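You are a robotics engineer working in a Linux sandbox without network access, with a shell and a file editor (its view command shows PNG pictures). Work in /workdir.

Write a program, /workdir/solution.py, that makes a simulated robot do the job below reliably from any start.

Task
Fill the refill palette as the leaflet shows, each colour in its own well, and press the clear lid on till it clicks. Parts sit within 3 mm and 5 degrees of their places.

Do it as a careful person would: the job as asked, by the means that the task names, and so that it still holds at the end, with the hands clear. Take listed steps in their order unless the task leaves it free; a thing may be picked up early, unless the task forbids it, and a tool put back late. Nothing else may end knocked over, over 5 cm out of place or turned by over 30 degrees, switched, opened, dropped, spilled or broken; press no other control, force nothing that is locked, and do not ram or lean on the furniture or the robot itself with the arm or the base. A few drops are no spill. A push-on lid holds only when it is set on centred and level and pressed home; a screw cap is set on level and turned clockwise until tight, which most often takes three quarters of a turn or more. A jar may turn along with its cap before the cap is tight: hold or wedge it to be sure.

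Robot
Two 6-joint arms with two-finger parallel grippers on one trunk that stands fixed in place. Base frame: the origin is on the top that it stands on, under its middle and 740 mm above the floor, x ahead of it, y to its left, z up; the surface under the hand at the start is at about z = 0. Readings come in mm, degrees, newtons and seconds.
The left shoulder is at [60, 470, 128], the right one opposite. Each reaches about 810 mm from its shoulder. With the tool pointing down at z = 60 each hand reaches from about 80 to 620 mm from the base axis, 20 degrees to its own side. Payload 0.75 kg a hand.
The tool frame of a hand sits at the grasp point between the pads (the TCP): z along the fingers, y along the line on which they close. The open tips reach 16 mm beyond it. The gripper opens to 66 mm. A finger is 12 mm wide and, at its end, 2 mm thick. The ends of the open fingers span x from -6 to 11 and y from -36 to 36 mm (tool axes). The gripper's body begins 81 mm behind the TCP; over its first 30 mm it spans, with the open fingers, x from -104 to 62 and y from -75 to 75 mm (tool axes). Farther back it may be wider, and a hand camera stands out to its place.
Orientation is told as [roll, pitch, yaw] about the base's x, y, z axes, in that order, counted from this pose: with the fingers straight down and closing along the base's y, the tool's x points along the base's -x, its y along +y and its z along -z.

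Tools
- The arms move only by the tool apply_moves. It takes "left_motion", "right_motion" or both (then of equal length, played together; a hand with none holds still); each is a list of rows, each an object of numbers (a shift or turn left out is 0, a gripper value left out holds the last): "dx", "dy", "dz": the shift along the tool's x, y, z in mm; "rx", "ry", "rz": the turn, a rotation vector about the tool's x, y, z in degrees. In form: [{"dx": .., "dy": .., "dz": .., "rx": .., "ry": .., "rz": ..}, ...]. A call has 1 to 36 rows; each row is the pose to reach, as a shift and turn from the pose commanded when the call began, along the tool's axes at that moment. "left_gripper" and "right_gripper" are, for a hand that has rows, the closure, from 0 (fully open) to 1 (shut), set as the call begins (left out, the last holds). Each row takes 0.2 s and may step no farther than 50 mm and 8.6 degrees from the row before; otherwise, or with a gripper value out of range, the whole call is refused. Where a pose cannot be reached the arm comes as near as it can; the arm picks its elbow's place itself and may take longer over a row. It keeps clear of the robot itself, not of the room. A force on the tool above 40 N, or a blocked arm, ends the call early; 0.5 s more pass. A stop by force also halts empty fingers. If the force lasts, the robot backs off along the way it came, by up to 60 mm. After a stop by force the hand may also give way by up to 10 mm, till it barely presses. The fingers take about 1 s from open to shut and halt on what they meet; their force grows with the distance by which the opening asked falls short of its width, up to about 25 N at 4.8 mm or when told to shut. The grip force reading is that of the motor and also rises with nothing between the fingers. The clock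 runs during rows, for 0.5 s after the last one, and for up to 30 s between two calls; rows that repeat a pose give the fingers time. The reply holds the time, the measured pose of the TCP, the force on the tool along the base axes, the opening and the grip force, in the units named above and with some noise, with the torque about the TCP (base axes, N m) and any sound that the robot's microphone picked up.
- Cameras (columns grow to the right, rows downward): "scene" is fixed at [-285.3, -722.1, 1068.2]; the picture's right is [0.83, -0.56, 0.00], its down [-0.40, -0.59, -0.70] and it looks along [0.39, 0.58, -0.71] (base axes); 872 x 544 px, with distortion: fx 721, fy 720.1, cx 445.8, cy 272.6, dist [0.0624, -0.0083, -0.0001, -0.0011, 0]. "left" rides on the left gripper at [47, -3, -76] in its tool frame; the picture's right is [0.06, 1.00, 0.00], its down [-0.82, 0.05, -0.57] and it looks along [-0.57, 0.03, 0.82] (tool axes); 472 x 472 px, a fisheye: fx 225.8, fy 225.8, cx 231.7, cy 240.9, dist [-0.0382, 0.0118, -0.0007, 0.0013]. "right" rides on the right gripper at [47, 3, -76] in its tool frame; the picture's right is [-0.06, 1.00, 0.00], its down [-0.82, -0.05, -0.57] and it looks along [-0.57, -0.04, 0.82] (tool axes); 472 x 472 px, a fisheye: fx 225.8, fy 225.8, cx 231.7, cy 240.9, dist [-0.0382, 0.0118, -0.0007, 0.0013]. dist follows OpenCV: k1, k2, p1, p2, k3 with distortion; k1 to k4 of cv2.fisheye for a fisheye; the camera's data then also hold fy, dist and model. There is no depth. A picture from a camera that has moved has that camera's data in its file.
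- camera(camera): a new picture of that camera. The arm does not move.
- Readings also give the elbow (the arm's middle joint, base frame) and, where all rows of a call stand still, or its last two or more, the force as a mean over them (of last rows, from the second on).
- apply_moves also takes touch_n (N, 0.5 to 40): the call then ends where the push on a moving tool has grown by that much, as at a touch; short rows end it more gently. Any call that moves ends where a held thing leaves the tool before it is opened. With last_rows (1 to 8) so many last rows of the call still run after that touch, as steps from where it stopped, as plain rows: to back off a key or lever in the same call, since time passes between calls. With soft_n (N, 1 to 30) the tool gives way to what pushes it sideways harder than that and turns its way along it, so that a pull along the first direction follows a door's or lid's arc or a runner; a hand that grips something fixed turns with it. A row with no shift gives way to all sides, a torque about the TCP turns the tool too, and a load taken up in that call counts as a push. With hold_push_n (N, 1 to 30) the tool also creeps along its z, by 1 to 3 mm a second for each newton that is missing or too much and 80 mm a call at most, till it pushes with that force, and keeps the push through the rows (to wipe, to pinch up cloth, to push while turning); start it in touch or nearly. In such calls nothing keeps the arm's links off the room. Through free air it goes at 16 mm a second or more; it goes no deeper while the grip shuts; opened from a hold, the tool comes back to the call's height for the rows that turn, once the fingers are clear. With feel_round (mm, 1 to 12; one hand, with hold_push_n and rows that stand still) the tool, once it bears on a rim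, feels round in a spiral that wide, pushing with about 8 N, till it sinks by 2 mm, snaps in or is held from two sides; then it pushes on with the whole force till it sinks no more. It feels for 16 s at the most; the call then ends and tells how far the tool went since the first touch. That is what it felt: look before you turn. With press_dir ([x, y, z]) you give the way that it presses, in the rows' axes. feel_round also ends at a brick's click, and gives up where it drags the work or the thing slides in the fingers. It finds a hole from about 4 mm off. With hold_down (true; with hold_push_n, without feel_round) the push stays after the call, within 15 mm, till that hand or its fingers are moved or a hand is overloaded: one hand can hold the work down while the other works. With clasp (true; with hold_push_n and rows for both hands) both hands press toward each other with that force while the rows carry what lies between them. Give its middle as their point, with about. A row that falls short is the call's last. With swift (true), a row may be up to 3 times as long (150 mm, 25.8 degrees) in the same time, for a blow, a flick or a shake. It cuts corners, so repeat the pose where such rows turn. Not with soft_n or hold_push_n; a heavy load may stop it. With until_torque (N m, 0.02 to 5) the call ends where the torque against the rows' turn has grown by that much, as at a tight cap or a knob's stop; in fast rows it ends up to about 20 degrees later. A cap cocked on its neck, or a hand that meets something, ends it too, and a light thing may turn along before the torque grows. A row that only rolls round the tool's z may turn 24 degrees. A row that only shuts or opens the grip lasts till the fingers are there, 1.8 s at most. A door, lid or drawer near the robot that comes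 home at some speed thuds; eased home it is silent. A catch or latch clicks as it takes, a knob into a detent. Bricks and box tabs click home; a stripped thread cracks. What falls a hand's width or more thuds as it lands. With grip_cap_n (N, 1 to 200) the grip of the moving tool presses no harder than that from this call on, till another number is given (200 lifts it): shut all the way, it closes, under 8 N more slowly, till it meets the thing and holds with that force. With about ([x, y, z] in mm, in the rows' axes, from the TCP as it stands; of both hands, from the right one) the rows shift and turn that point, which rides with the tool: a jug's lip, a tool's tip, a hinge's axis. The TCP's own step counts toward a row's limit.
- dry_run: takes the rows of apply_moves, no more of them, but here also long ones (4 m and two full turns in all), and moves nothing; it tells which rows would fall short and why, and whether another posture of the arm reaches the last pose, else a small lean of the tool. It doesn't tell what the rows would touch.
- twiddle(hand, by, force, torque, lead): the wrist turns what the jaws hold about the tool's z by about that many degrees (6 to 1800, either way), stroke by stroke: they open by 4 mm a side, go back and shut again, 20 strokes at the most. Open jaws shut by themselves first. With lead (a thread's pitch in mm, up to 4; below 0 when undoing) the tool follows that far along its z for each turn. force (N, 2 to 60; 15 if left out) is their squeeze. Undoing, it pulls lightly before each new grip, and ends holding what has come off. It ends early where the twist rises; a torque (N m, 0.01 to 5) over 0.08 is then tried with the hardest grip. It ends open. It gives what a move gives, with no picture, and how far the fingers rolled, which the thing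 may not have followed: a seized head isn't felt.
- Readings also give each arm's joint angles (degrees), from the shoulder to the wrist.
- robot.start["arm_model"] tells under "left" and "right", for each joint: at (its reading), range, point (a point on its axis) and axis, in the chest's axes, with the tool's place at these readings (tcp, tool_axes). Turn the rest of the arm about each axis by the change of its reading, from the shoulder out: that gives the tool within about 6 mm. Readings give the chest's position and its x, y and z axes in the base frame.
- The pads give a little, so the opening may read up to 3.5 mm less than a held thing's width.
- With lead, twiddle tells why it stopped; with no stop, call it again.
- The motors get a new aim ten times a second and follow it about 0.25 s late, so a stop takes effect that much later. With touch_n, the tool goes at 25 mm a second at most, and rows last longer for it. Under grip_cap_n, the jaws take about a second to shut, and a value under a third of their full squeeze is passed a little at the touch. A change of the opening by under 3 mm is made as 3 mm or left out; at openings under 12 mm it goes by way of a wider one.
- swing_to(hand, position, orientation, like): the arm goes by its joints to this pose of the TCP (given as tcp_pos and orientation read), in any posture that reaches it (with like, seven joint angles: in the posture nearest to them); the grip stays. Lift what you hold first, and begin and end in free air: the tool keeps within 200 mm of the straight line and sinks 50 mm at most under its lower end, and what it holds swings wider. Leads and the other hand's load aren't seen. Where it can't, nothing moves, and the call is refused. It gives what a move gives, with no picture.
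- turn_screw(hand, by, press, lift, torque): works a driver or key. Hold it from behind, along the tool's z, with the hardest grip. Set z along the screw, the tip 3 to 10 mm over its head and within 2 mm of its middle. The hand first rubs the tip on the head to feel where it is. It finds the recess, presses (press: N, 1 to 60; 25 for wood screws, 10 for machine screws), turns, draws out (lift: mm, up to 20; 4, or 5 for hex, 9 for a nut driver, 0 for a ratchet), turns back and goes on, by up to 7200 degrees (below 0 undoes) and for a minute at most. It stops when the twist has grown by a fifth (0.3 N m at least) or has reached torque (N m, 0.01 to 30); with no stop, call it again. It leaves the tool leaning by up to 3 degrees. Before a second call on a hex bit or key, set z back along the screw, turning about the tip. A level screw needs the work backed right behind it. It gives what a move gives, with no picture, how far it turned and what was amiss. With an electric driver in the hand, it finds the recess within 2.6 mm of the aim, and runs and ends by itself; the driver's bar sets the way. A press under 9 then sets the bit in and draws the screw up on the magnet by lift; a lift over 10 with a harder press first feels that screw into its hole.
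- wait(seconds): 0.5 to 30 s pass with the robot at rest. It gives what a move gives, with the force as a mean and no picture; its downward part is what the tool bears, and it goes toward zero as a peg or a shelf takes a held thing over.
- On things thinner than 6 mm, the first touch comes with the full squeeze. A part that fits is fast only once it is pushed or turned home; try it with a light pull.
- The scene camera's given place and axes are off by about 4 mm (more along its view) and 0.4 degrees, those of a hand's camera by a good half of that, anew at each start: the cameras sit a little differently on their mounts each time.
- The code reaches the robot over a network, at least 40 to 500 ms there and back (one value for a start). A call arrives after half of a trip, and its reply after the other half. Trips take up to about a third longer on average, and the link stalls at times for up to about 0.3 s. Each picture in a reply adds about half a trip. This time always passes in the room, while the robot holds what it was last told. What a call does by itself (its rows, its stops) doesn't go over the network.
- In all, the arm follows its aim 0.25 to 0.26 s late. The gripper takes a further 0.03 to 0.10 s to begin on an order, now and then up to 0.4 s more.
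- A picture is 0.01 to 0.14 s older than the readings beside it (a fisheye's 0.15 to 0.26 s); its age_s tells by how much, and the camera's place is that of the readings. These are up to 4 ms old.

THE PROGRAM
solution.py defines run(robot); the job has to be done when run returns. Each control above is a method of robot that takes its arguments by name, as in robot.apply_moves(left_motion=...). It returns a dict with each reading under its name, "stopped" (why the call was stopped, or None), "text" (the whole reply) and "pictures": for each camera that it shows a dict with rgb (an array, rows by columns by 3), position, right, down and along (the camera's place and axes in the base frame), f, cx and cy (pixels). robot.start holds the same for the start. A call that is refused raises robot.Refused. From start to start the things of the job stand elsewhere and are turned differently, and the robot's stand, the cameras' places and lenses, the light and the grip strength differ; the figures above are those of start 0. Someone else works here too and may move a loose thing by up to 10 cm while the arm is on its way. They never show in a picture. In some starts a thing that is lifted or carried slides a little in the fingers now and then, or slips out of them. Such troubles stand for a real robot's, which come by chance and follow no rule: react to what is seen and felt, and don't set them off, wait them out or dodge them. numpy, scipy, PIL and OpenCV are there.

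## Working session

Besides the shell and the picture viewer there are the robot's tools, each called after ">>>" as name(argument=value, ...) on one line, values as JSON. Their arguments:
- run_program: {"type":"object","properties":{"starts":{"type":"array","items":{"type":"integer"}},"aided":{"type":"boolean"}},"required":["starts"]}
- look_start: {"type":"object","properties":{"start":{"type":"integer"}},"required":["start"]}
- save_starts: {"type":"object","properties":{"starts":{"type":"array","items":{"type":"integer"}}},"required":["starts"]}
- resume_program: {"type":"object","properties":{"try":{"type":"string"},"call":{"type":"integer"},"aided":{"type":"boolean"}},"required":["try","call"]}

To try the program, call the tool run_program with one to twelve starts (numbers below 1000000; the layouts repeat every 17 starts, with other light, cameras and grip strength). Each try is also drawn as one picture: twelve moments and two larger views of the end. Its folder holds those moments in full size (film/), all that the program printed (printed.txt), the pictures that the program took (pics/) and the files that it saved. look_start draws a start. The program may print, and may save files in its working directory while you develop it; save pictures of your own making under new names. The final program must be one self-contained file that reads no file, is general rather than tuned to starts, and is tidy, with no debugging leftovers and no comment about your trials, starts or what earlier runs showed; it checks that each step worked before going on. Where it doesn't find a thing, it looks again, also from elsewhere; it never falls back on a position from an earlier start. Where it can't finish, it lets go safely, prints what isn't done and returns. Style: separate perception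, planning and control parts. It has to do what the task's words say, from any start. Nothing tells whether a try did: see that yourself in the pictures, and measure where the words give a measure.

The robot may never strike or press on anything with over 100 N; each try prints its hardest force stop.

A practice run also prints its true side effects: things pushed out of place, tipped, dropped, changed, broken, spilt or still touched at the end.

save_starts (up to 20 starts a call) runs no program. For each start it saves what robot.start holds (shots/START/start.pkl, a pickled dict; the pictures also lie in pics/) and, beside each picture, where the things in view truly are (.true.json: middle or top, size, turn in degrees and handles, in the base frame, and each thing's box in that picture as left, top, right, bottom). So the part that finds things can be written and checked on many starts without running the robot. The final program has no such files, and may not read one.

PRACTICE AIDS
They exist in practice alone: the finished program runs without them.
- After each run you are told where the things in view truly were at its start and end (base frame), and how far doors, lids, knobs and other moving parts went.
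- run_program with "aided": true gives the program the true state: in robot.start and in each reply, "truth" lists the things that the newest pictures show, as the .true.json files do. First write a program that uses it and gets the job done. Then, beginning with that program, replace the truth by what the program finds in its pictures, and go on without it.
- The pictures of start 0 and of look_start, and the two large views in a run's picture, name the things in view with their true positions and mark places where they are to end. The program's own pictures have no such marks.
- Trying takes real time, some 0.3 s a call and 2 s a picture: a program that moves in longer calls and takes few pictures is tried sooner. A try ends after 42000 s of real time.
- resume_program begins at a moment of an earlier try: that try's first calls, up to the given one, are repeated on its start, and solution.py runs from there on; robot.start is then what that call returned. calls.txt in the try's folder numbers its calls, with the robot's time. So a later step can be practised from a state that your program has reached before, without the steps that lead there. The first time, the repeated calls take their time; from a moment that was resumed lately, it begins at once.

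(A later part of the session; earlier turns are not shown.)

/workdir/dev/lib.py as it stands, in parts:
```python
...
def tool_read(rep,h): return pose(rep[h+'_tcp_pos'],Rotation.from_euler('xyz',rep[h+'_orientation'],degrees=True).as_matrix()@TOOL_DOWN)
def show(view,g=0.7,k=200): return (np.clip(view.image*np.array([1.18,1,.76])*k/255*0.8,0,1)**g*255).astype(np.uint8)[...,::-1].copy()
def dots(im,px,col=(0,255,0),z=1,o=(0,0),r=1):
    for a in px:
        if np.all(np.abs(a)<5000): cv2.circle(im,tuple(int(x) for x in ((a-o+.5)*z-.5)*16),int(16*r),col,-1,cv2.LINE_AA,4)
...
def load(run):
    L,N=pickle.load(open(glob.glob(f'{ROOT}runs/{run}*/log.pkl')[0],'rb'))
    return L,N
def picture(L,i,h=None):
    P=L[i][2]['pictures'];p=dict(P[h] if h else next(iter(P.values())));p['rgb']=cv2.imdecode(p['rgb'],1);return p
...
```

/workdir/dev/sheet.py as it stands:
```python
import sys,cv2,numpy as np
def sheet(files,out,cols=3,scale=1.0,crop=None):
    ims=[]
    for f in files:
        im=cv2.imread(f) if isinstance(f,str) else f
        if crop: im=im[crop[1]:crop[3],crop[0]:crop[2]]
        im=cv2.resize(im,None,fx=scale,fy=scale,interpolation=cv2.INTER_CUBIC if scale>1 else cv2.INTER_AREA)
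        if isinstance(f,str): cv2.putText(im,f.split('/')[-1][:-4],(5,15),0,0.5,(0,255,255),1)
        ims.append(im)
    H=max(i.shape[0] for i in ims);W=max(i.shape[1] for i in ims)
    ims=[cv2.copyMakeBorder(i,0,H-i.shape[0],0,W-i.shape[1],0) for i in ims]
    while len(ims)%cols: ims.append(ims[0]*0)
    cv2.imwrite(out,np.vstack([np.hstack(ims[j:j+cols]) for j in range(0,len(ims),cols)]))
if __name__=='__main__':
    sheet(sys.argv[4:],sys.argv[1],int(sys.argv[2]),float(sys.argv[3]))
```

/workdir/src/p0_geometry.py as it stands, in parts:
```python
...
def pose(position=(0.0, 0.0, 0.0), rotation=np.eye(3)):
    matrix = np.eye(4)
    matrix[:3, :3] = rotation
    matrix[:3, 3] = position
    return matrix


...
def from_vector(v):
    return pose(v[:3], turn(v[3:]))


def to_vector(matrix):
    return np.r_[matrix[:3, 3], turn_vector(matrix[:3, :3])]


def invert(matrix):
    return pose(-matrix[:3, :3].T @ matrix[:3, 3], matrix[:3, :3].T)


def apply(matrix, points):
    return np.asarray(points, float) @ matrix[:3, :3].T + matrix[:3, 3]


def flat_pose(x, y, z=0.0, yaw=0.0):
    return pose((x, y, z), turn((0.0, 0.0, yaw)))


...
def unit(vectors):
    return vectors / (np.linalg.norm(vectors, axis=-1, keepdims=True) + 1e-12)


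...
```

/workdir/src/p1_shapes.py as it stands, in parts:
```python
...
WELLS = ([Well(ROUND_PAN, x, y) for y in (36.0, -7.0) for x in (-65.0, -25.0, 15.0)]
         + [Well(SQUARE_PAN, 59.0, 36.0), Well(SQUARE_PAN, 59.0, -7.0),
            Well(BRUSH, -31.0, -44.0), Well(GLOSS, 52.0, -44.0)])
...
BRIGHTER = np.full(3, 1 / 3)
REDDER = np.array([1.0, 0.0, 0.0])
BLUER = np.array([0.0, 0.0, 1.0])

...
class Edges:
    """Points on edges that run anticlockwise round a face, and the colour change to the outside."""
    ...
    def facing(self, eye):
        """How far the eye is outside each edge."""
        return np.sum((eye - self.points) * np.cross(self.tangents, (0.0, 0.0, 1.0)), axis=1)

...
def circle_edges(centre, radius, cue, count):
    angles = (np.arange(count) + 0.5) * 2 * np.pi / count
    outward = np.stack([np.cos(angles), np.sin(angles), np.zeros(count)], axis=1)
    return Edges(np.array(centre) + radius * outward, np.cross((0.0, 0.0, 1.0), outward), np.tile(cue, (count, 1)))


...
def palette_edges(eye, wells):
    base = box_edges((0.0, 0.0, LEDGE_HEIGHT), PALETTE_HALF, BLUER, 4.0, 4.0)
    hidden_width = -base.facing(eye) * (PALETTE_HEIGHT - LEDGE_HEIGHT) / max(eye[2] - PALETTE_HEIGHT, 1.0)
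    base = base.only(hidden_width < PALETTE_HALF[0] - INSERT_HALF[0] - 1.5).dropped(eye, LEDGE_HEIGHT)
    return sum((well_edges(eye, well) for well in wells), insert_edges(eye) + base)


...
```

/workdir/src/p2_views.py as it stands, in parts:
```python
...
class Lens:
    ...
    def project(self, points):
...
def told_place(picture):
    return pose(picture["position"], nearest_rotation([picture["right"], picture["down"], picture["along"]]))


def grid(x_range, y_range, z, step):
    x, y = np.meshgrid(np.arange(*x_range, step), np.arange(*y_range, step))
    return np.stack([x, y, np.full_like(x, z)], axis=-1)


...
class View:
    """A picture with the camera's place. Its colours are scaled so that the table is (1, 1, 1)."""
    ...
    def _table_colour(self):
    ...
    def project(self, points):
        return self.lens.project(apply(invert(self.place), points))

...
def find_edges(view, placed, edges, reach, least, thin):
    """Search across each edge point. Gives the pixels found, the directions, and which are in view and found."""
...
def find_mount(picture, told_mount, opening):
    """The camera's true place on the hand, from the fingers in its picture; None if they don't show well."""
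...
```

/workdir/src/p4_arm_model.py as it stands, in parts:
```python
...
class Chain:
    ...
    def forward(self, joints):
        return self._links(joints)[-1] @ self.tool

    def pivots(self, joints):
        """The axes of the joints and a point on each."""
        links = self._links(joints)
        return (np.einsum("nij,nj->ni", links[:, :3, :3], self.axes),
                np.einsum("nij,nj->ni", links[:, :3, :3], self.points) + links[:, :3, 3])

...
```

View /workdir/tmp/a.png

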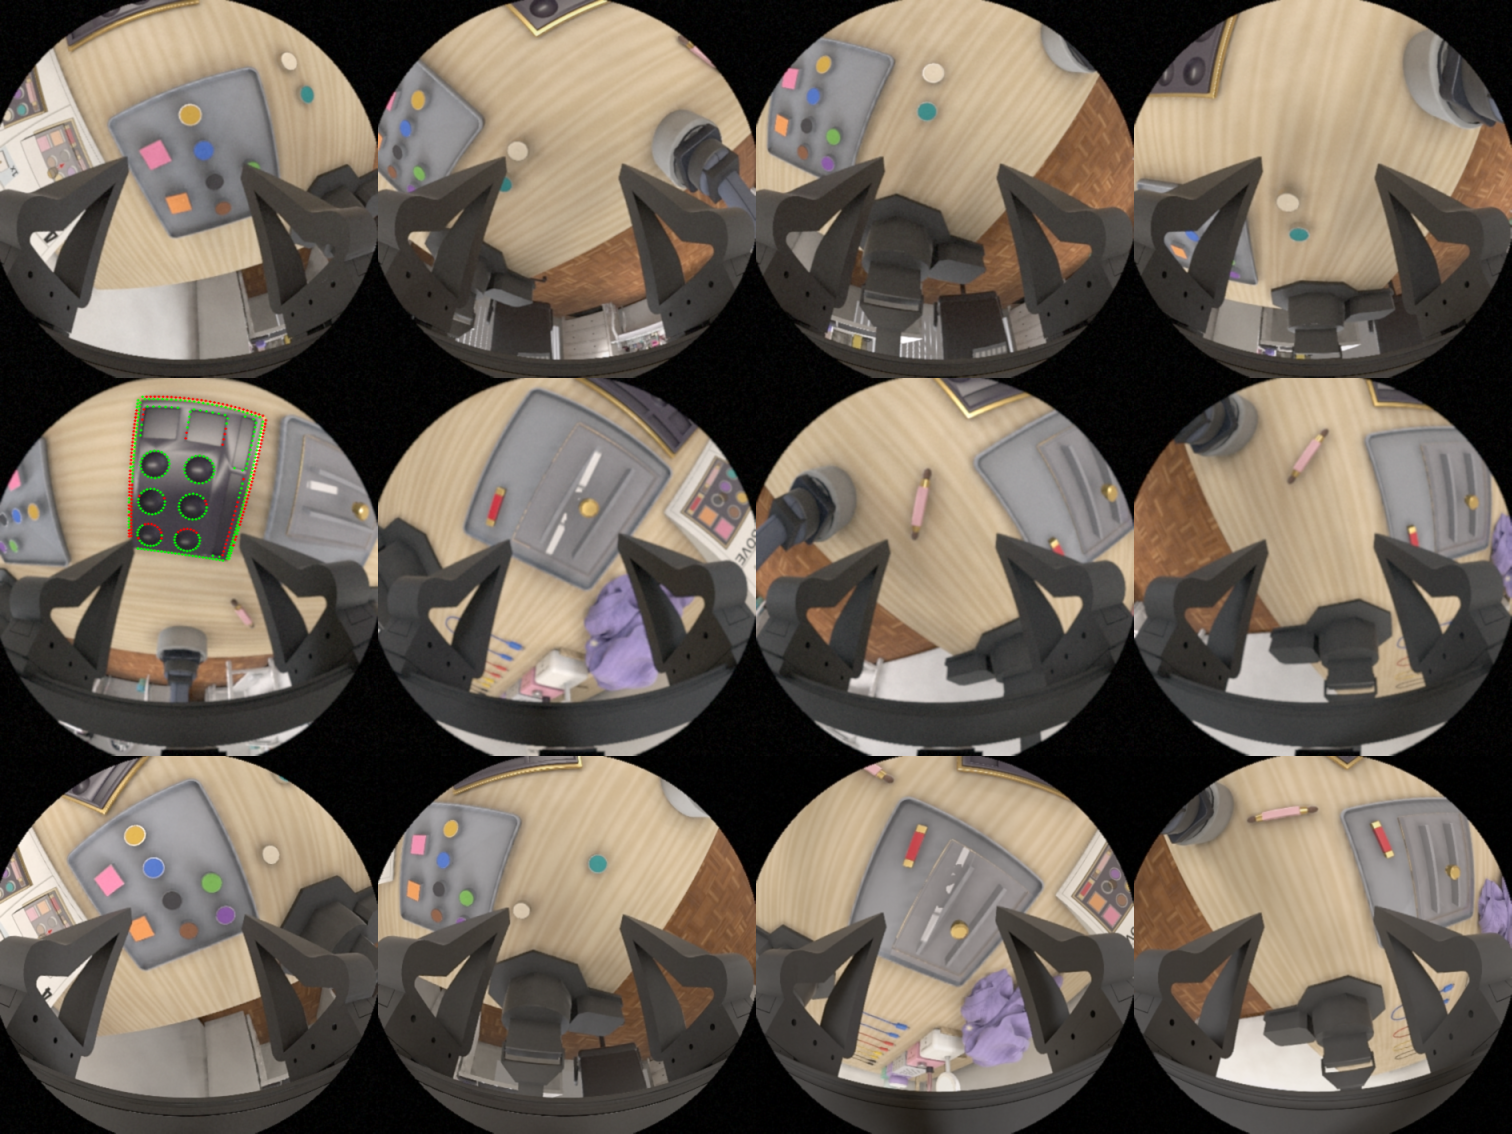

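```bash
cd /workdir/dev && cat > u3.py <<'E'
from lib import *
D=pickle.load(open('u2.pkl','rb'))
def grav(c,q):
    ax,pt=c.pivots(q);T=c.forward(q)
    cm=[(pt[1]+pt[2])/2,(pt[2]+pt[4])/2,(pt[4]+pt[5])/2,T[:3,3]-T[:3,2]*90];m=[1.0,1.0,.4,.8];first=[1,2,4,5]
    return np.array([sum(mm*9.81e-3*np.dot(ax[j],np.cross(x-pt[j],[0,0,-1])) for x,mm,f in zip(cm,m,first) if f>=j) for j in range(6)])
for (s,h),V in D.items():
    c=V[0]['chain'];P=V[0]['P']
    for d in V: d['g']=grav(c,d['q'])
    for model in ('off','off+tool','off+grav','off+tool+grav'):
        def res(x,raw=False):
            o=[]
            for d in V:
                q=d['q']+np.r_[0,x[:5]]
                if 'grav' in model: q=q+d['g']*np.r_[0,x[8:10],0,x[10],0]
                T=c.forward(q)
                if 'tool' in model: T=T@from_vector(np.r_[x[11:16],0])
                e=to_vector(invert(P@flat_pose(x[5],x[6],0,x[7]))@T@invert(d['tool']))
                o.append(e if raw else e/np.hypot(d['doubt'],[.3,.3,.3,.1,.1,.1]))
            return np.array(o) if raw else np.r_[np.ravel(o),x[8:11]*1,x[11:14]/3,x[14:16]/2]
        r=least_squares(res,np.zeros(16),loss='soft_l1');e=res(r.x,True)
        print(s,h,model.ljust(14),'rms',np.sqrt((e**2).mean(0)),'J',r.x[:5],'P',r.x[5:8],'g',r.x[8:11],'t',r.x[11:])
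    if s==0 and h=='right': print(e)
print('sag')
for (s,h),V in D.items():
    mid=np.array([d['u']-(d['q0']+d['q1'])/2 for d in V]);dith=np.array([d['u']-d['q'] for d in V]);hb=np.array([(d['q1']-d['q0'])/2 for d in V]);g=np.array([d['g'] for d in V])
    print(s,h,'mid',mid.mean(0),mid.std(0),'dith',dith.mean(0),dith.std(0),'half',hb.mean(0),hb.std(0))
    if s==2: print(np.c_[g[:,[1,2,4]],mid[:,[1,2,4]],hb[:,[1,2,4]]])
E
python3 u3.py
```

```text
0 left off            rms [0.29 0.48 0.44 0.54 0.34 0.07] J [-0.14  0.05  2.89 -0.81  3.61] P [-4.45 -9.07 -1.44] g [0. 0. 0.] t [0. 0. 0. 0. 0.]
0 left off+tool       rms [0.14 0.2  0.74 0.46 0.25 0.09] J [-0.14  0.18  2.96 -0.68  3.61] P [-5.24 -8.   -1.43] g [-0. -0. -0.] t [ 0.09 -0.01 -0.73  0.03 -0.33]
0 left off+grav       rms [0.3  0.45 0.35 0.52 0.34 0.08] J [-0.39 -0.75  2.86 -0.84  3.6 ] P [-4.57 -8.64 -1.45] g [ 0.02  0.19 -0.01] t [0. 0. 0. 0. 0.]
0 left off+tool+grav  rms [0.16 0.16 0.53 0.43 0.27 0.09] J [-0.87  0.09  2.93 -0.76  3.65] P [-5.62 -7.1  -1.39] g [0.05 0.08 0.07] t [ 0.07 -0.11 -0.36 -0.01 -0.34]
0 right off            rms [0.53 0.2  0.36 0.61 0.49 0.15] J [-0.64  0.13  4.19 -0.96 -7.12] P [-8.5   9.97  0.98] g [0. 0. 0.] t [0. 0. 0. 0. 0.]
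0 right off+tool       rms [0.41 0.19 0.37 0.62 0.47 0.15] J [-0.61  0.1   4.15 -0.84 -7.14] P [-8.61  9.58  1.01] g [-0. -0. -0.] t [ 0.1   0.02 -0.14 -0.12 -0.08]
0 right off+grav       rms [0.49 0.2  0.35 0.6  0.49 0.15] J [-0.86 -0.09  4.18 -1.   -7.09] P [-8.62  9.54  0.95] g [ 0.01  0.07 -0.16] t [0. 0. 0. 0. 0.]
0 right off+tool+grav  rms [0.37 0.19 0.36 0.61 0.48 0.15] J [-0.85 -0.1   4.16 -0.84 -7.12] P [-8.79  9.17  0.98] g [ 0.02  0.06 -0.09] t [ 0.14  0.07 -0.01 -0.1  -0.1 ]
[[-0.03  0.11  0.01  0.12  0.05  0.09]
 [ 0.34 -0.32  0.6  -0.44 -0.12  0.05]
 [-0.2   0.15 -0.21  0.88 -0.04  0.07]
 [-0.02 -0.2  -0.05  0.    0.02 -0.09]
 [-0.17  0.18 -0.07  0.    0.1  -0.13]
 [ 0.15  0.13  0.05 -0.11 -0.04 -0.09]
 [ 0.54  0.08 -0.35  0.15 -0.16  0.24]
 [-0.39 -0.04  0.85 -1.09 -0.   -0.04]
 [-0.06 -0.22 -0.18 -0.35  0.41  0.01]
 [ 0.17  0.35 -0.04 -0.47 -0.45 -0.21]
 [-0.98 -0.01  0.54 -1.18  1.2   0.13]
 [-0.01 -0.17  0.02 -0.74 -0.93 -0.33]]
2 left off            rms [0.65 0.66 2.41 2.15 1.24 0.44] J [-0.71  0.35  1.35 -0.24 -0.3 ] P [4.77 0.43 0.01] g [0. 0. 0.] t [0. 0. 0. 0. 0.]
2 left off+tool       rms [0.7  0.69 2.83 2.38 1.11 0.43] J [-0.19 -0.11  1.51  0.24 -0.5 ] P [ 5.37  0.01 -0.15] g [-0.  0.  0.] t [ 0.18  0.57 -1.68  0.31 -0.42]
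2 left off+grav       rms [0.65 0.68 2.39 2.14 1.24 0.44] J [-0.69 -0.29  1.38 -0.27 -0.28] P [4.93 0.57 0.04] g [-0.    0.13  0.09] t [0. 0. 0. 0. 0.]
2 left off+tool+grav  rms [0.68 0.74 2.82 2.36 1.13 0.43] J [-0.33 -1.27  1.56  0.16 -0.47] P [ 5.61 -0.19 -0.1 ] g [ 0.    0.27 -0.15] t [ 0.22  0.56 -1.53  0.29 -0.46]
2 right off            rms [0.53 0.89 0.57 2.53 0.91 0.39] J [ 0.13 -0.68 -1.33  0.41 -2.05] P [-3.22  3.07 -0.1 ] g [0. 0. 0.] t [0. 0. 0. 0. 0.]
2 right off+tool       rms [0.56 0.81 0.77 2.57 0.98 0.39] J [ 0.29 -0.73 -1.25  0.4  -2.18] P [-2.89  2.73  0.04] g [-0. -0. -0.] t [-0.08  0.52 -1.37  0.1  -0.19]
2 right off+grav       rms [0.57 0.88 0.53 2.53 0.9  0.39] J [-0.02 -0.01 -1.35  0.4  -2.07] P [-3.11  3.28 -0.07] g [ 0.01 -0.12  0.09] t [0. 0. 0. 0. 0.]
2 right off+tool+grav  rms [0.57 0.79 0.73 2.57 0.98 0.39] J [ 0.07 -0.38 -1.24  0.45 -2.23] P [-2.69  2.89  0.08] g [ 0.01 -0.06  0.33] t [-0.05  0.55 -0.75  0.1  -0.2 ]
3 left off            rms [0.41 0.4  1.15 0.55 0.75 0.16] J [ 0.17  0.07 -2.73  1.09  2.9 ] P [ 5.91 -1.66  0.71] g [0. 0. 0.] t [0. 0. 0. 0. 0.]
3 left off+tool       rms [0.41 0.26 0.99 0.56 0.75 0.16] J [ 0.5  -0.1  -2.73  1.16  2.81] P [ 5.8  -1.66  0.63] g [ 0.  0. -0.] t [ 0.18  0.25 -2.01  0.17 -0.19]
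3 left off+grav       rms [0.33 0.42 0.82 0.53 0.72 0.16] J [-0.33  0.05 -2.74  1.13  2.85] P [ 6.24 -1.43  0.66] g [0.05 0.01 0.33] t [0. 0. 0. 0. 0.]
3 left off+tool+grav  rms [0.35 0.28 0.84 0.55 0.74 0.16] J [ 0.12  0.38 -2.73  1.15  2.83] P [ 6.2  -1.29  0.65] g [ 0.03 -0.07  0.08] t [ 0.19  0.25 -1.83  0.17 -0.19]
3 right off            rms [0.22 0.32 0.51 0.21 0.37 0.12] J [-0.67  0.59  0.05  0.66  2.36] P [-0.07  5.24 -0.04] g [0. 0. 0.] t [0. 0. 0. 0. 0.]
3 right off+tool       rms [0.22 0.1  0.48 0.2  0.29 0.12] J [-0.5   0.57  0.18  0.62  2.31] P [0.17 5.72 0.  ] g [ 0.  0. -0.] t [-0.23  0.2  -1.51  0.09 -0.07]
3 right off+grav       rms [0.22 0.33 0.46 0.21 0.36 0.12] J [-0.83  0.8   0.05  0.67  2.34] P [-0.14  5.26 -0.02] g [ 0.01 -0.04  0.25] t [0. 0. 0. 0. 0.]
3 right off+tool+grav  rms [0.21 0.11 0.45 0.2  0.26 0.11] J [-0.87  0.71  0.19  0.59  2.35] P [-0.4   5.86 -0.04] g [ 0.02  0.01 -0.15] t [-0.22  0.17 -1.6   0.1  -0.1 ]
sag
0 left mid [ 0.02 -1.05 -0.65  0.02  0.05 -0.08] [0.09 0.15 0.19 0.12 0.12 0.11] dith [ 0.06 -1.19 -0.47  0.   -0.12 -0.01] [0.08 0.17 0.45 0.11 0.3  0.14] half [0.2  0.73 0.23 0.09 0.22 0.2 ] [0.04 0.1  0.27 0.07 0.21 0.11]
0 right mid [-0.02 -1.15 -0.54  0.06  0.02 -0.13] [0.08 0.28 0.34 0.07 0.21 0.13] dith [-0.01 -0.99 -0.63  0.   -0.02 -0.12] [0.07 0.33 0.51 0.12 0.33 0.1 ] half [0.14 0.7  0.28 0.18 0.24 0.12] [0.07 0.1  0.41 0.09 0.14 0.07]
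2 left mid [-0.01 -0.9  -0.48  0.04  0.01 -0.02] [0.05 0.21 0.11 0.11 0.1  0.11] dith [-0.03 -0.94 -0.5  -0.01 -0.03 -0.06] [0.04 0.26 0.12 0.08 0.13 0.13] half [0.16 0.72 0.36 0.12 0.2  0.15] [0.05 0.05 0.08 0.08 0.11 0.13]
[[ 9.1   4.9  -0.   -1.13 -0.48  0.09  0.68  0.31  0.05]
 [ 9.12  4.83 -0.   -1.03 -0.21 -0.01  0.64  0.44 -0.02]
 [ 8.9   4.82  0.   -0.8  -0.55  0.12  0.81  0.28  0.34]
 [ 9.13  4.82 -0.01 -1.09 -0.4  -0.1   0.74  0.56  0.13]
 [ 9.26  4.59 -0.   -1.06 -0.42 -0.01  0.76  0.44  0.11]
 [10.73  4.92 -0.   -1.09 -0.36 -0.24  0.69  0.39  0.13]
 [10.06  4.71 -0.26 -1.18 -0.64  0.01  0.8   0.3   0.16]
 [ 8.15  5.03  0.23 -0.84 -0.44 -0.06  0.72  0.39  0.21]
 [ 9.57  4.78 -0.15 -1.1  -0.46  0.02  0.72  0.33  0.32]
 [ 7.7   4.86  0.06 -0.82 -0.55  0.05  0.75  0.33  0.3 ]
 [ 5.75  4.73  0.01 -0.57 -0.6   0.11  0.73  0.34  0.28]
 [ 5.01  4.72  0.01 -0.57 -0.54  0.2   0.67  0.24  0.34]
 [ 7.22  4.56  0.01 -0.73 -0.49 -0.01  0.65  0.42  0.22]
 [ 5.38  4.91  0.01 -0.61 -0.51  0.02  0.66  0.28  0.22]]
2 right mid [-0.   -1.23 -0.41 -0.03 -0.02  0.05] [0.08 0.26 0.36 0.11 0.2  0.1 ] dith [-0.1  -1.17 -0.44 -0.04 -0.12 -0.03] [0.1  0.15 0.76 0.1  0.51 0.18] half [0.12 0.64 0.24 0.16 0.15 0.17] [0.05 0.13 0.31 0.04 0.19 0.11]
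[[12.19  4.89 -0.01 -1.28  0.37 -0.37  0.57 -0.63  0.45]
 [12.13  4.95 -0.01 -1.7  -0.37 -0.    0.33  0.17  0.2 ]
 [11.94  4.98 -0.   -1.16 -1.07  0.32  0.55 -0.02  0.42]
 [12.12  4.95  0.   -1.59  0.08 -0.32  0.79  0.39  0.01]
 [12.09  4.99 -0.   -1.33 -0.49  0.18  0.54  0.53 -0.16]
 [11.07  4.91 -0.   -1.26 -0.42 -0.19  0.73  0.34 -0.05]
 [11.1   5.24  0.24 -1.26 -0.62 -0.02  0.63  0.47  0.14]
 [10.8   5.05  0.05 -1.31 -0.23 -0.07  0.69  0.48 -0.05]
 [ 8.54  4.86 -0.   -0.94 -0.49 -0.03  0.72  0.33  0.11]
 [ 8.26  4.85  0.   -0.86 -0.65  0.13  0.81  0.25  0.3 ]
 [ 7.2   4.93  0.   -0.82 -0.56  0.11  0.71  0.36  0.27]]
3 left mid [ 0.04 -1.04 -0.52 -0.05  0.02  0.06] [0.1  0.2  0.11 0.07 0.1  0.11] dith [ 0.01 -1.17 -0.36 -0.05 -0.17  0.05] [0.08 0.27 0.32 0.15 0.17 0.18] half [0.11 0.7  0.35 0.17 0.12 0.11] [0.05 0.12 0.15 0.07 0.12 0.12]
3 right mid [-0.01 -1.19 -0.4  -0.   -0.07 -0.01] [0.09 0.26 0.44 0.11 0.23 0.16] dith [-0.05 -1.21 -0.18 -0.01 -0.31 -0.05] [0.12 0.31 0.57 0.09 0.33 0.19] half [0.14 0.68 0.11 0.14 0.23 0.17] [0.05 0.2  0.24 0.09 0.13 0.06]
```

```bash
cd /workdir/dev && cat > u4.py <<'E'
from lib import *
D=pickle.load(open('u2.pkl','rb'));ims=[]
for (s,h),ks in (((0,'left'),(1,3)),((0,'right'),(1,4)),((2,'left'),(4,)),((3,'right'),(2,))):
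    L,N=load(f'009_start{s}');st=L[0][2];p=picture(L,0,h);M=find_mount(p,invert(tool_read(st,h))@told_place(p),66)
    for k in ks:
        d=D[s,h][k];i=[i for i,_,n in N if n['hand']==h and np.allclose(n['q'],d['q'])][0]
        v=View(picture(L,i),d['tool']@M,M,66);v.image=picture(L,i)['rgb'].astype(np.float32)/v._table_colour()/np.array([190,160,125.],np.float32)
        px=v.project(grid((-95,96),(-68,69),7,5).reshape(-1,3));c=np.clip(px.mean(0),125,472-125).astype(int)
        im=cv2.resize(show(v)[c[1]-100:c[1]+100,c[0]-125:c[0]+125],None,fx=2.6,fy=2.6,interpolation=cv2.INTER_CUBIC)
        e=palette_edges(v.eye,WELLS);dots(im,v.project(e.points)[::3],(0,255,0),2.6,(c[0]-125,c[1]-100),.8);ims.append(im)
sheet(ims,'../tmp/a.png',3,1)
E
python3 u4.py
```

```text
(no output)
```

View /workdir/tmp/a.png

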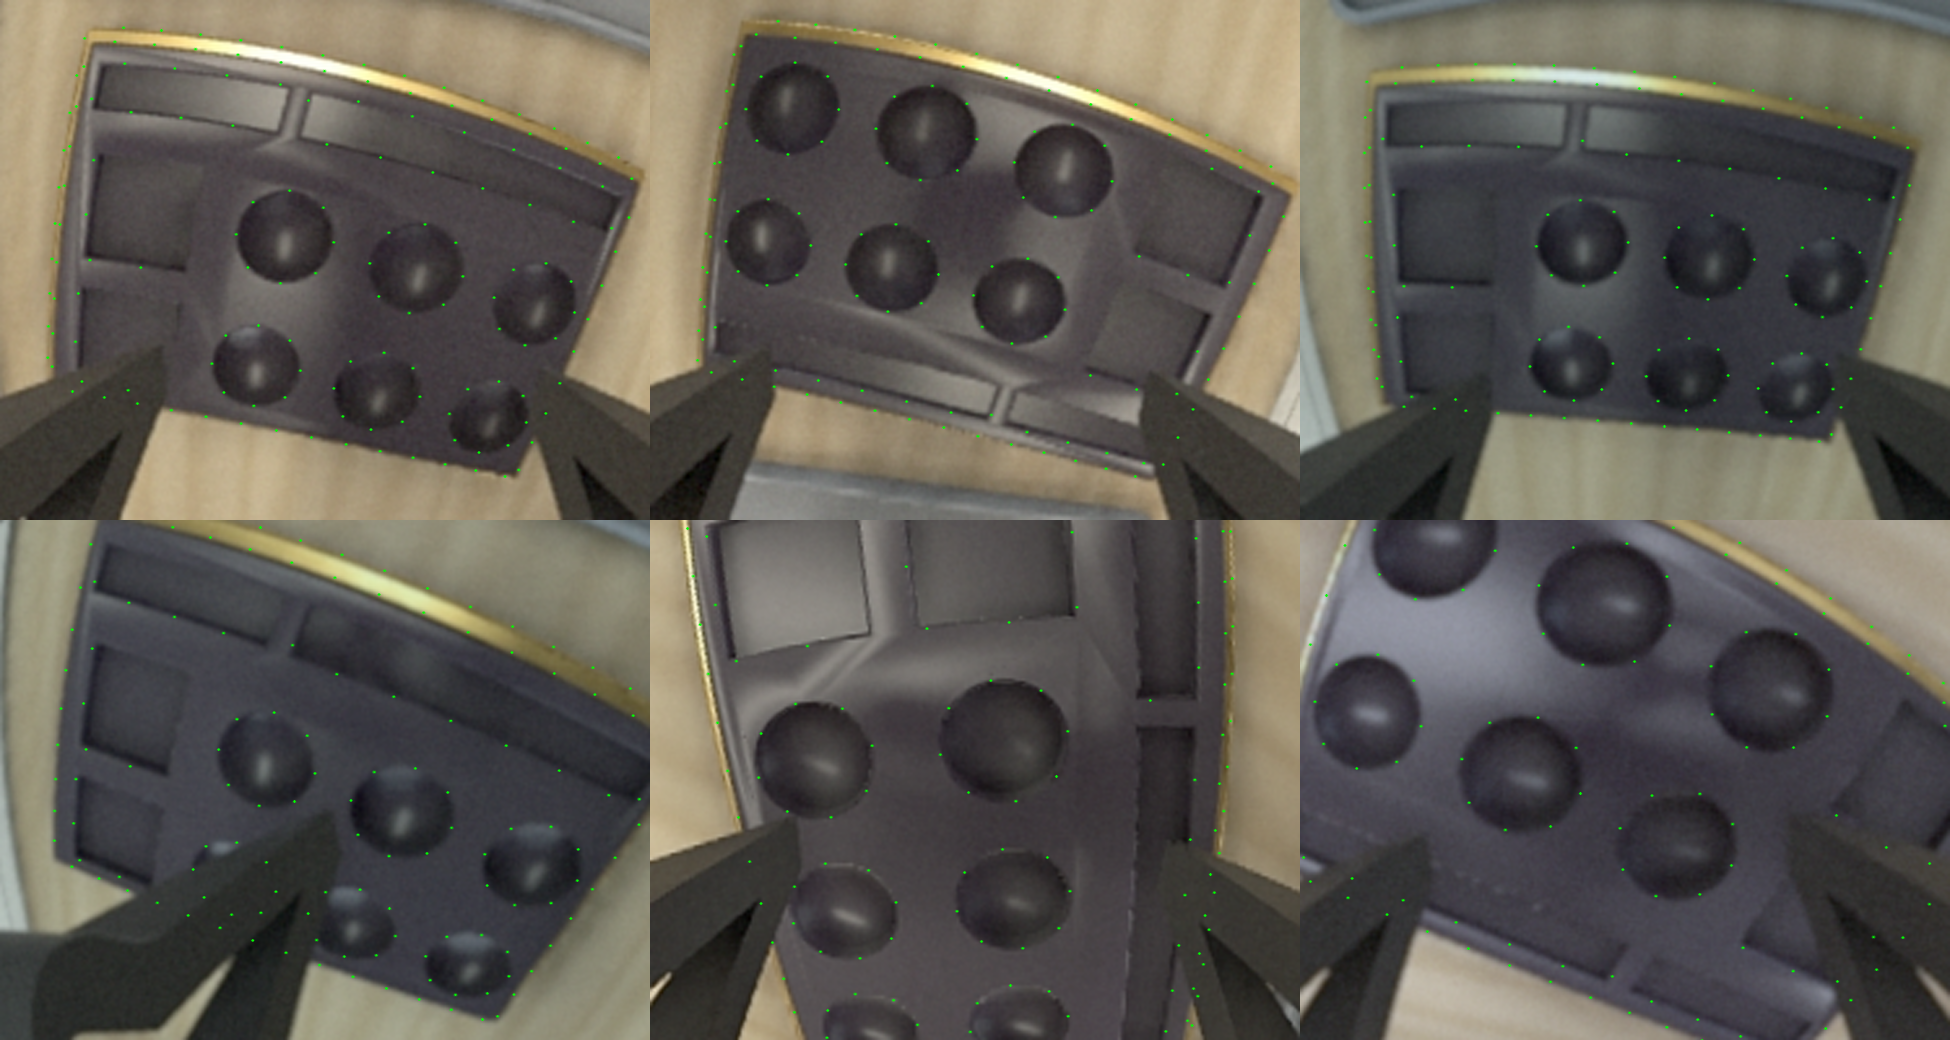

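```bash
cd /workdir/dev && sed -i 's/^BLUER = np.array(\[0.0, 0.0, 1.0\])/LESS_GOLD = np.array([-0.6, 0.0, 1.0])/; s/PALETTE_HALF, BLUER/PALETTE_HALF, LESS_GOLD/' ../src/p1_shapes.py && cat > u5.py <<'E'
from lib import *
from scipy.sparse import lil_matrix
D=pickle.load(open('u2.pkl','rb'))
names='a b hb A B hB r x0 x1 x2 y0 y1 sx sy0 sy1 sh ly lh l0 l1 g0 g1 bias tz'.split()
G0=np.array([84.75,57.7,6,90,63,6,14.2,-65,-25,15,36,-7,59,36,-7,17.2,-44,7.2,-80.2,18.2,23.8,80.2,0,0])
def fixed_box(c,half,cue,nx,ny,m):
    cs=np.array(c)+np.array([[-1,-1,0],[1,-1,0],[1,1,0],[-1,1,0]])*(*half,0);E=None
    for i in range(4):
        n=(ny,nx)[i%2];t=np.linspace(m,1-m,n)[:,None];e=Edges(cs[i-1]+(cs[i]-cs[i-1])*t,np.tile(unit(cs[i]-cs[i-1]),(n,1)),np.tile(cue,(n,1)));E=e if E is None else E+e
    return E
def model(G,eye,ref=None):
    g=dict(zip(names,G));parts=[fixed_box((0,0,14),(g['a'],g['b']),REDDER,40,28,.03),fixed_box((0,0,g['hB']),(g['A'],g['B']),LESS_GOLD,40,28,.03)]
    parts+=[circle_edges((g[x],g[y],14),g['r'],BRIGHTER,24) for x in ('x0','x1','x2') for y in ('y0','y1')]
    parts+=[fixed_box((g['sx'],g[y],14),(g['sh'],g['sh']),BRIGHTER,6,6,.1) for y in ('sy0','sy1')]
    parts+=[fixed_box(((g[a]+g[b])/2,g['ly'],14),((g[b]-g[a])/2,g['lh']),BRIGHTER,n,3,.15) for a,b,n in (('l0','l1',18),('g0','g1',10))]
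    k=np.concatenate([[min(i,2) if i<8 else 3]*len(p.points) for i,p in enumerate(parts)]);E=sum(parts[1:],parts[0])
    f=E.facing(eye) if ref is None else ref
    E.points[(k==0)&(f>0),2]=g['hb'];E.points[(k==1)&(f>0),2]=0
    use=~((k==3)&(f>0))&~((k==1)&(-f*8/(eye[2]-14)>3.7))
    return E,k,use,f
GR=[]
for (s,h),V in D.items():
    L,N=load(f'009_start{s}');st=L[0][2];p=picture(L,0,h);M=find_mount(p,invert(tool_read(st,h))@told_place(p),66);vs=[]
    for d in V:
        if d['doubt'][:3].max()>.6: continue
        i=[i for i,_,n in N if n['hand']==h and np.allclose(n['q'],d['q'])][0]
        vs.append(dict(d,view=View(picture(L,i),d['tool']@M,M,66)))
    c=V[0]['chain'];P=V[0]['P']
    x=least_squares(lambda x:np.ravel([to_vector(invert(P@flat_pose(x[5],x[6],0,x[7]))@c.forward(d['q']+np.r_[0,x[:5]])@invert(d['tool']))/[.3,.3,.5,.3,.3,.1] for d in vs]),np.zeros(8),loss='cauchy').x
    GR.append(dict(s=s,h=h,M=M,c=c,P=P,vs=vs,x=np.r_[x,np.zeros(6)]))
def cam(g,x,d,tz): return invert(g['P']@flat_pose(x[5],x[6],0,x[7]))@g['c'].forward(d['q']+np.r_[0,x[:5]])@pose((0,0,tz))@from_vector(x[8:])@g['M']
G=G0.copy();nG=len(G)
for reach in (4,2,2):
    for g in GR:
        for d in g['vs']:
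            v=d['view'];v.place=cam(g,g['x'],d,G[-1]);v.eye=v.place[:3,3];E,d['k'],use,d['f']=model(G,v.eye);d['found'],d['ac'],iv,ok=find_edges(v,np.eye(4),E,reach,.012,False);d['ok']=ok&use
    def res(X,split=False):
        G=X[:nG];E0={};o=[]
        for j,g in enumerate(GR):
            x=X[nG+14*j:][:14];r=[]
            for d in g['vs']:
                v=d['view'];E=model(G,v.eye,d['f'])[0];r.append((((v.lens.project(apply(invert(cam(g,x,d,G[-1])),E.points))-d['found'])*d['ac']).sum(1)+G[-2])[d['ok']])
            o.append(r if split else np.concatenate(r+[x[8:]/[.3,.3,.3,.3,.3,.3]*.3]))
        return o if split else np.concatenate(o)
    X=np.r_[G,np.ravel([g['x'] for g in GR])];S=lil_matrix((len(res(X)),len(X)),dtype=int);r=0
    for j,g in enumerate(GR):
        n=sum(d['ok'].sum() for d in g['vs'])+6;S[r:r+n,:nG]=1;S[r:r+n,nG+14*j:nG+14*j+14]=1;r+=n
    S=S.tocsr()
    from scipy.optimize._numdiff import approx_derivative,group_columns
    gr=group_columns(S)
    for it in range(4):
        f=res(X);J=approx_derivative(res,X,'2-point',abs_step=1e-4,f0=f,sparsity=(S,gr)).toarray();w=1/(1+(f/(reach/6))**2);X=X-np.linalg.solve(J.T@(J*w[:,None])+1e-6*np.eye(len(X)),J.T@(w*f))
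    G=X[:nG]
    for j,g in enumerate(GR): g['x']=X[nG+14*j:][:14]
    print({k:round(float(v),2) for k,v in zip(names,G)},np.median(abs(res(X))))
for g,R in zip(GR,res(X,True)):
    k=np.concatenate([d['k'][d['ok']] for d in g['vs']]);r=np.concatenate(R);print(g['s'],g['h'],g['x'],[(round(float(np.median(r[k==j])),2),round(float(np.median(abs(r[k==j]))),2)) for j in range(4)])
E
time python3 u5.py
```

```text
{'a': 85.13, 'b': 58.05, 'hb': 7.77, 'A': 90.44, 'B': 63.37, 'hB': 7.53, 'r': 14.5, 'x0': -65.16, 'x1': -24.98, 'x2': 15.16, 'y0': 36.05, 'y1': -7.08, 'sx': 59.1, 'sy0': 35.88, 'sy1': -7.2, 'sh': 17.11, 'ly': -43.92, 'lh': 7.64, 'l0': -80.89, 'l1': 18.41, 'g0': 23.96, 'g1': 80.49, 'bias': -0.46, 'tz': -1.43} 0.2483426695723945
{'a': 85.14, 'b': 58.07, 'hb': 8.04, 'A': 90.37, 'B': 63.45, 'hB': 7.9, 'r': 14.53, 'x0': -65.16, 'x1': -24.97, 'x2': 15.16, 'y0': 36.05, 'y1': -7.08, 'sx': 59.12, 'sy0': 35.82, 'sy1': -7.22, 'sh': 17.11, 'ly': -43.89, 'lh': 7.62, 'l0': -80.84, 'l1': 18.39, 'g0': 24.13, 'g1': 80.4, 'bias': -0.45, 'tz': -1.46} 0.23831514891382263
{'a': 85.15, 'b': 58.08, 'hb': 8.08, 'A': 90.36, 'B': 63.48, 'hB': 7.97, 'r': 14.53, 'x0': -65.16, 'x1': -24.97, 'x2': 15.15, 'y0': 36.05, 'y1': -7.08, 'sx': 59.12, 'sy0': 35.81, 'sy1': -7.22, 'sh': 17.11, 'ly': -43.88, 'lh': 7.62, 'l0': -80.8, 'l1': 18.39, 'g0': 24.15, 'g1': 80.39, 'bias': -0.44, 'tz': -1.49} 0.23677561426184007
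0 left [-0.27  0.44  3.08 -0.77  3.67 -6.2  -7.55 -1.36 -0.11  0.11  0.35  0.1  -0.17  0.  ] [(-0.06, 0.19), (0.01, 0.26), (0.01, 0.17), (0.02, 0.39)]
0 right [-0.41 -0.08  4.11 -0.63 -7.07 -8.48  8.99  0.94  0.15  0.17  0.27 -0.08 -0.06  0.  ] [(-0.02, 0.23), (-0.18, 0.4), (0.09, 0.22), (-0.01, 0.34)]
2 left [-0.47  0.3   1.21  0.   -0.44  3.75 -0.69 -0.17 -0.05 -0.13 -0.15 -0.01 -0.26 -0.  ] [(0.02, 0.2), (0.02, 0.39), (-0.04, 0.2), (0.01, 0.34)]
2 right [ 0.17 -0.48 -1.69  0.45 -1.96 -3.59  5.27 -0.16 -0.18  0.4   0.08 -0.   -0.11 -0.  ] [(0.04, 0.19), (0.07, 0.47), (-0.06, 0.23), (0.01, 0.39)]
3 left [ 0.38  0.01 -2.47  1.05  2.77  4.83 -0.76  0.65 -0.02  0.1  -0.26  0.08 -0.03  0.  ] [(0.02, 0.18), (0.04, 0.29), (-0.08, 0.18), (-0.03, 0.34)]
3 right [-0.46  0.62  0.09  0.68  2.32 -0.48  5.53  0.03 -0.32  0.14 -0.72 -0.03  0.02  0.  ] [(-0.03, 0.18), (-0.13, 0.37), (0.17, 0.26), (0.14, 0.31)]
real	0m26.770s
user	0m27.885s
sys	0m0.324s
```

```bash
cd /workdir/dev && python3 - <<'E'
s=open('u5.py').read()
s=s.replace("        vs.append(dict(d,view=View(picture(L,i),d['tool']@M,M,66)))","""        v=View(picture(L,i),d['tool']@M,M,66);raw=picture(L,i)['rgb'].astype(np.float32);w=cv2.GaussianBlur(raw,(0,0),.6).sum((0,1))/v.image.sum((0,1));v.image=cv2.GaussianBlur((raw/w)**GAM,(0,0),.6).astype(np.float32)
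        vs.append(dict(d,view=v))""").replace("GR=[]","GR=[];GAM=float(sys.argv[1])").replace("reach,.012,False","reach,.012 if GAM==1 else .005,False").replace("(4,2,2)","(3,2)")
s=s.replace("G0=np.array([84.75,57.7,6,90,63,6,14.2,","G0=np.array([85,58,8,90,63,8,14.5,").replace("bias tz","b3 b2 b1 bias tz").replace("80.2,0,0])","80.2,0,0,0,0,0])").replace("+G[-2])","+G[-2-d['k']])")
s=s.replace("    print({k:round","    if reach==2: print({k:round")
open('u5.py','w').write(s)
E
python3 u5.py 1 | cut -c1-420 | head -1 & python3 u5.py 2.2 ; wait
```

```text
{'a': 85.17, 'b': 58.1, 'hb': 7.92, 'A': 89.7, 'B': 62.8, 'hB': 7.83, 'r': 14.43, 'x0': -65.14, 'x1': -24.96, 'x2': 15.15, 'y0': 36.04, 'y1': -7.08, 'sx': 59.14, 'sy0': 35.86, 'sy1': -7.18, 'sh': 17.78, 'ly': -43.92, 'lh': 8.3, 'l0': -81.54, 'l1': 19.04, 'g0': 23.38, 'g1': 81.05, 'b3': -1.17, 'b2': -0.35, 'b1': 0.26, 'bias': -0.5, 'tz': -1.47} 0.23243844558560878
{'a': 85.08, 'b': 58.06, 'hb': 7.49, 'A': 89.67, 'B': 62.66, 'hB': 8.12, 'r': 14.52, 'x0': -65.11, 'x1': -24.97, 'x2': 15.14, 'y0': 36.03, 'y1': -7.08, 'sx': 59.18, 'sy0': 35.88, 'sy1': -7.19, 'sh': 17.77, 'ly': -43.94, 'lh': 8.26, 'l0': -81.57, 'l1': 18.94, 'g0': 23.49, 'g1': 81.05, 'b3': -0.96, 'b2': -0.2, 'b1': 0.33, 'bias': -0.22, 'tz': -1.51} 0.23161303951215148
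0 left [-0.28  0.48  3.06 -0.81  3.69 -6.1  -7.48 -1.32 -0.34  0.09  0.4   0.1  -0.06  0.  ] [(-0.04, 0.2), (-0.01, 0.27), (0.01, 0.17), (-0.08, 0.33)]
0 right [-0.33 -0.12  4.09 -0.56 -7.07 -8.46  8.74  0.98  0.06  0.11  0.1  -0.1  -0.03  0.  ] [(-0.08, 0.27), (0.0, 0.29), (0.03, 0.21), (-0.1, 0.3)]
2 left [-0.54  0.38  1.19 -0.07 -0.45  3.61 -0.66 -0.19 -0.15 -0.12 -0.01 -0.   -0.19 -0.  ] [(0.04, 0.23), (0.03, 0.41), (0.02, 0.2), (0.01, 0.34)]
2 right [ 0.18 -0.48 -1.73  0.43 -1.96 -3.8   5.34 -0.17 -0.27  0.36  0.03 -0.02 -0.04 -0.  ] [(0.03, 0.2), (0.04, 0.4), (0.0, 0.23), (0.04, 0.37)]
3 left [ 0.37  0.04 -2.45  1.    2.79  4.67 -0.79  0.66 -0.12  0.06 -0.22  0.06  0.03  0.  ] [(0.02, 0.19), (-0.02, 0.21), (-0.04, 0.17), (-0.07, 0.33)]
3 right [-0.41  0.59  0.11  0.68  2.36 -0.47  5.61  0.   -0.46  0.14 -0.66 -0.01  0.11  0.  ] [(-0.1, 0.22), (0.09, 0.35), (0.04, 0.2), (0.09, 0.29)]
```

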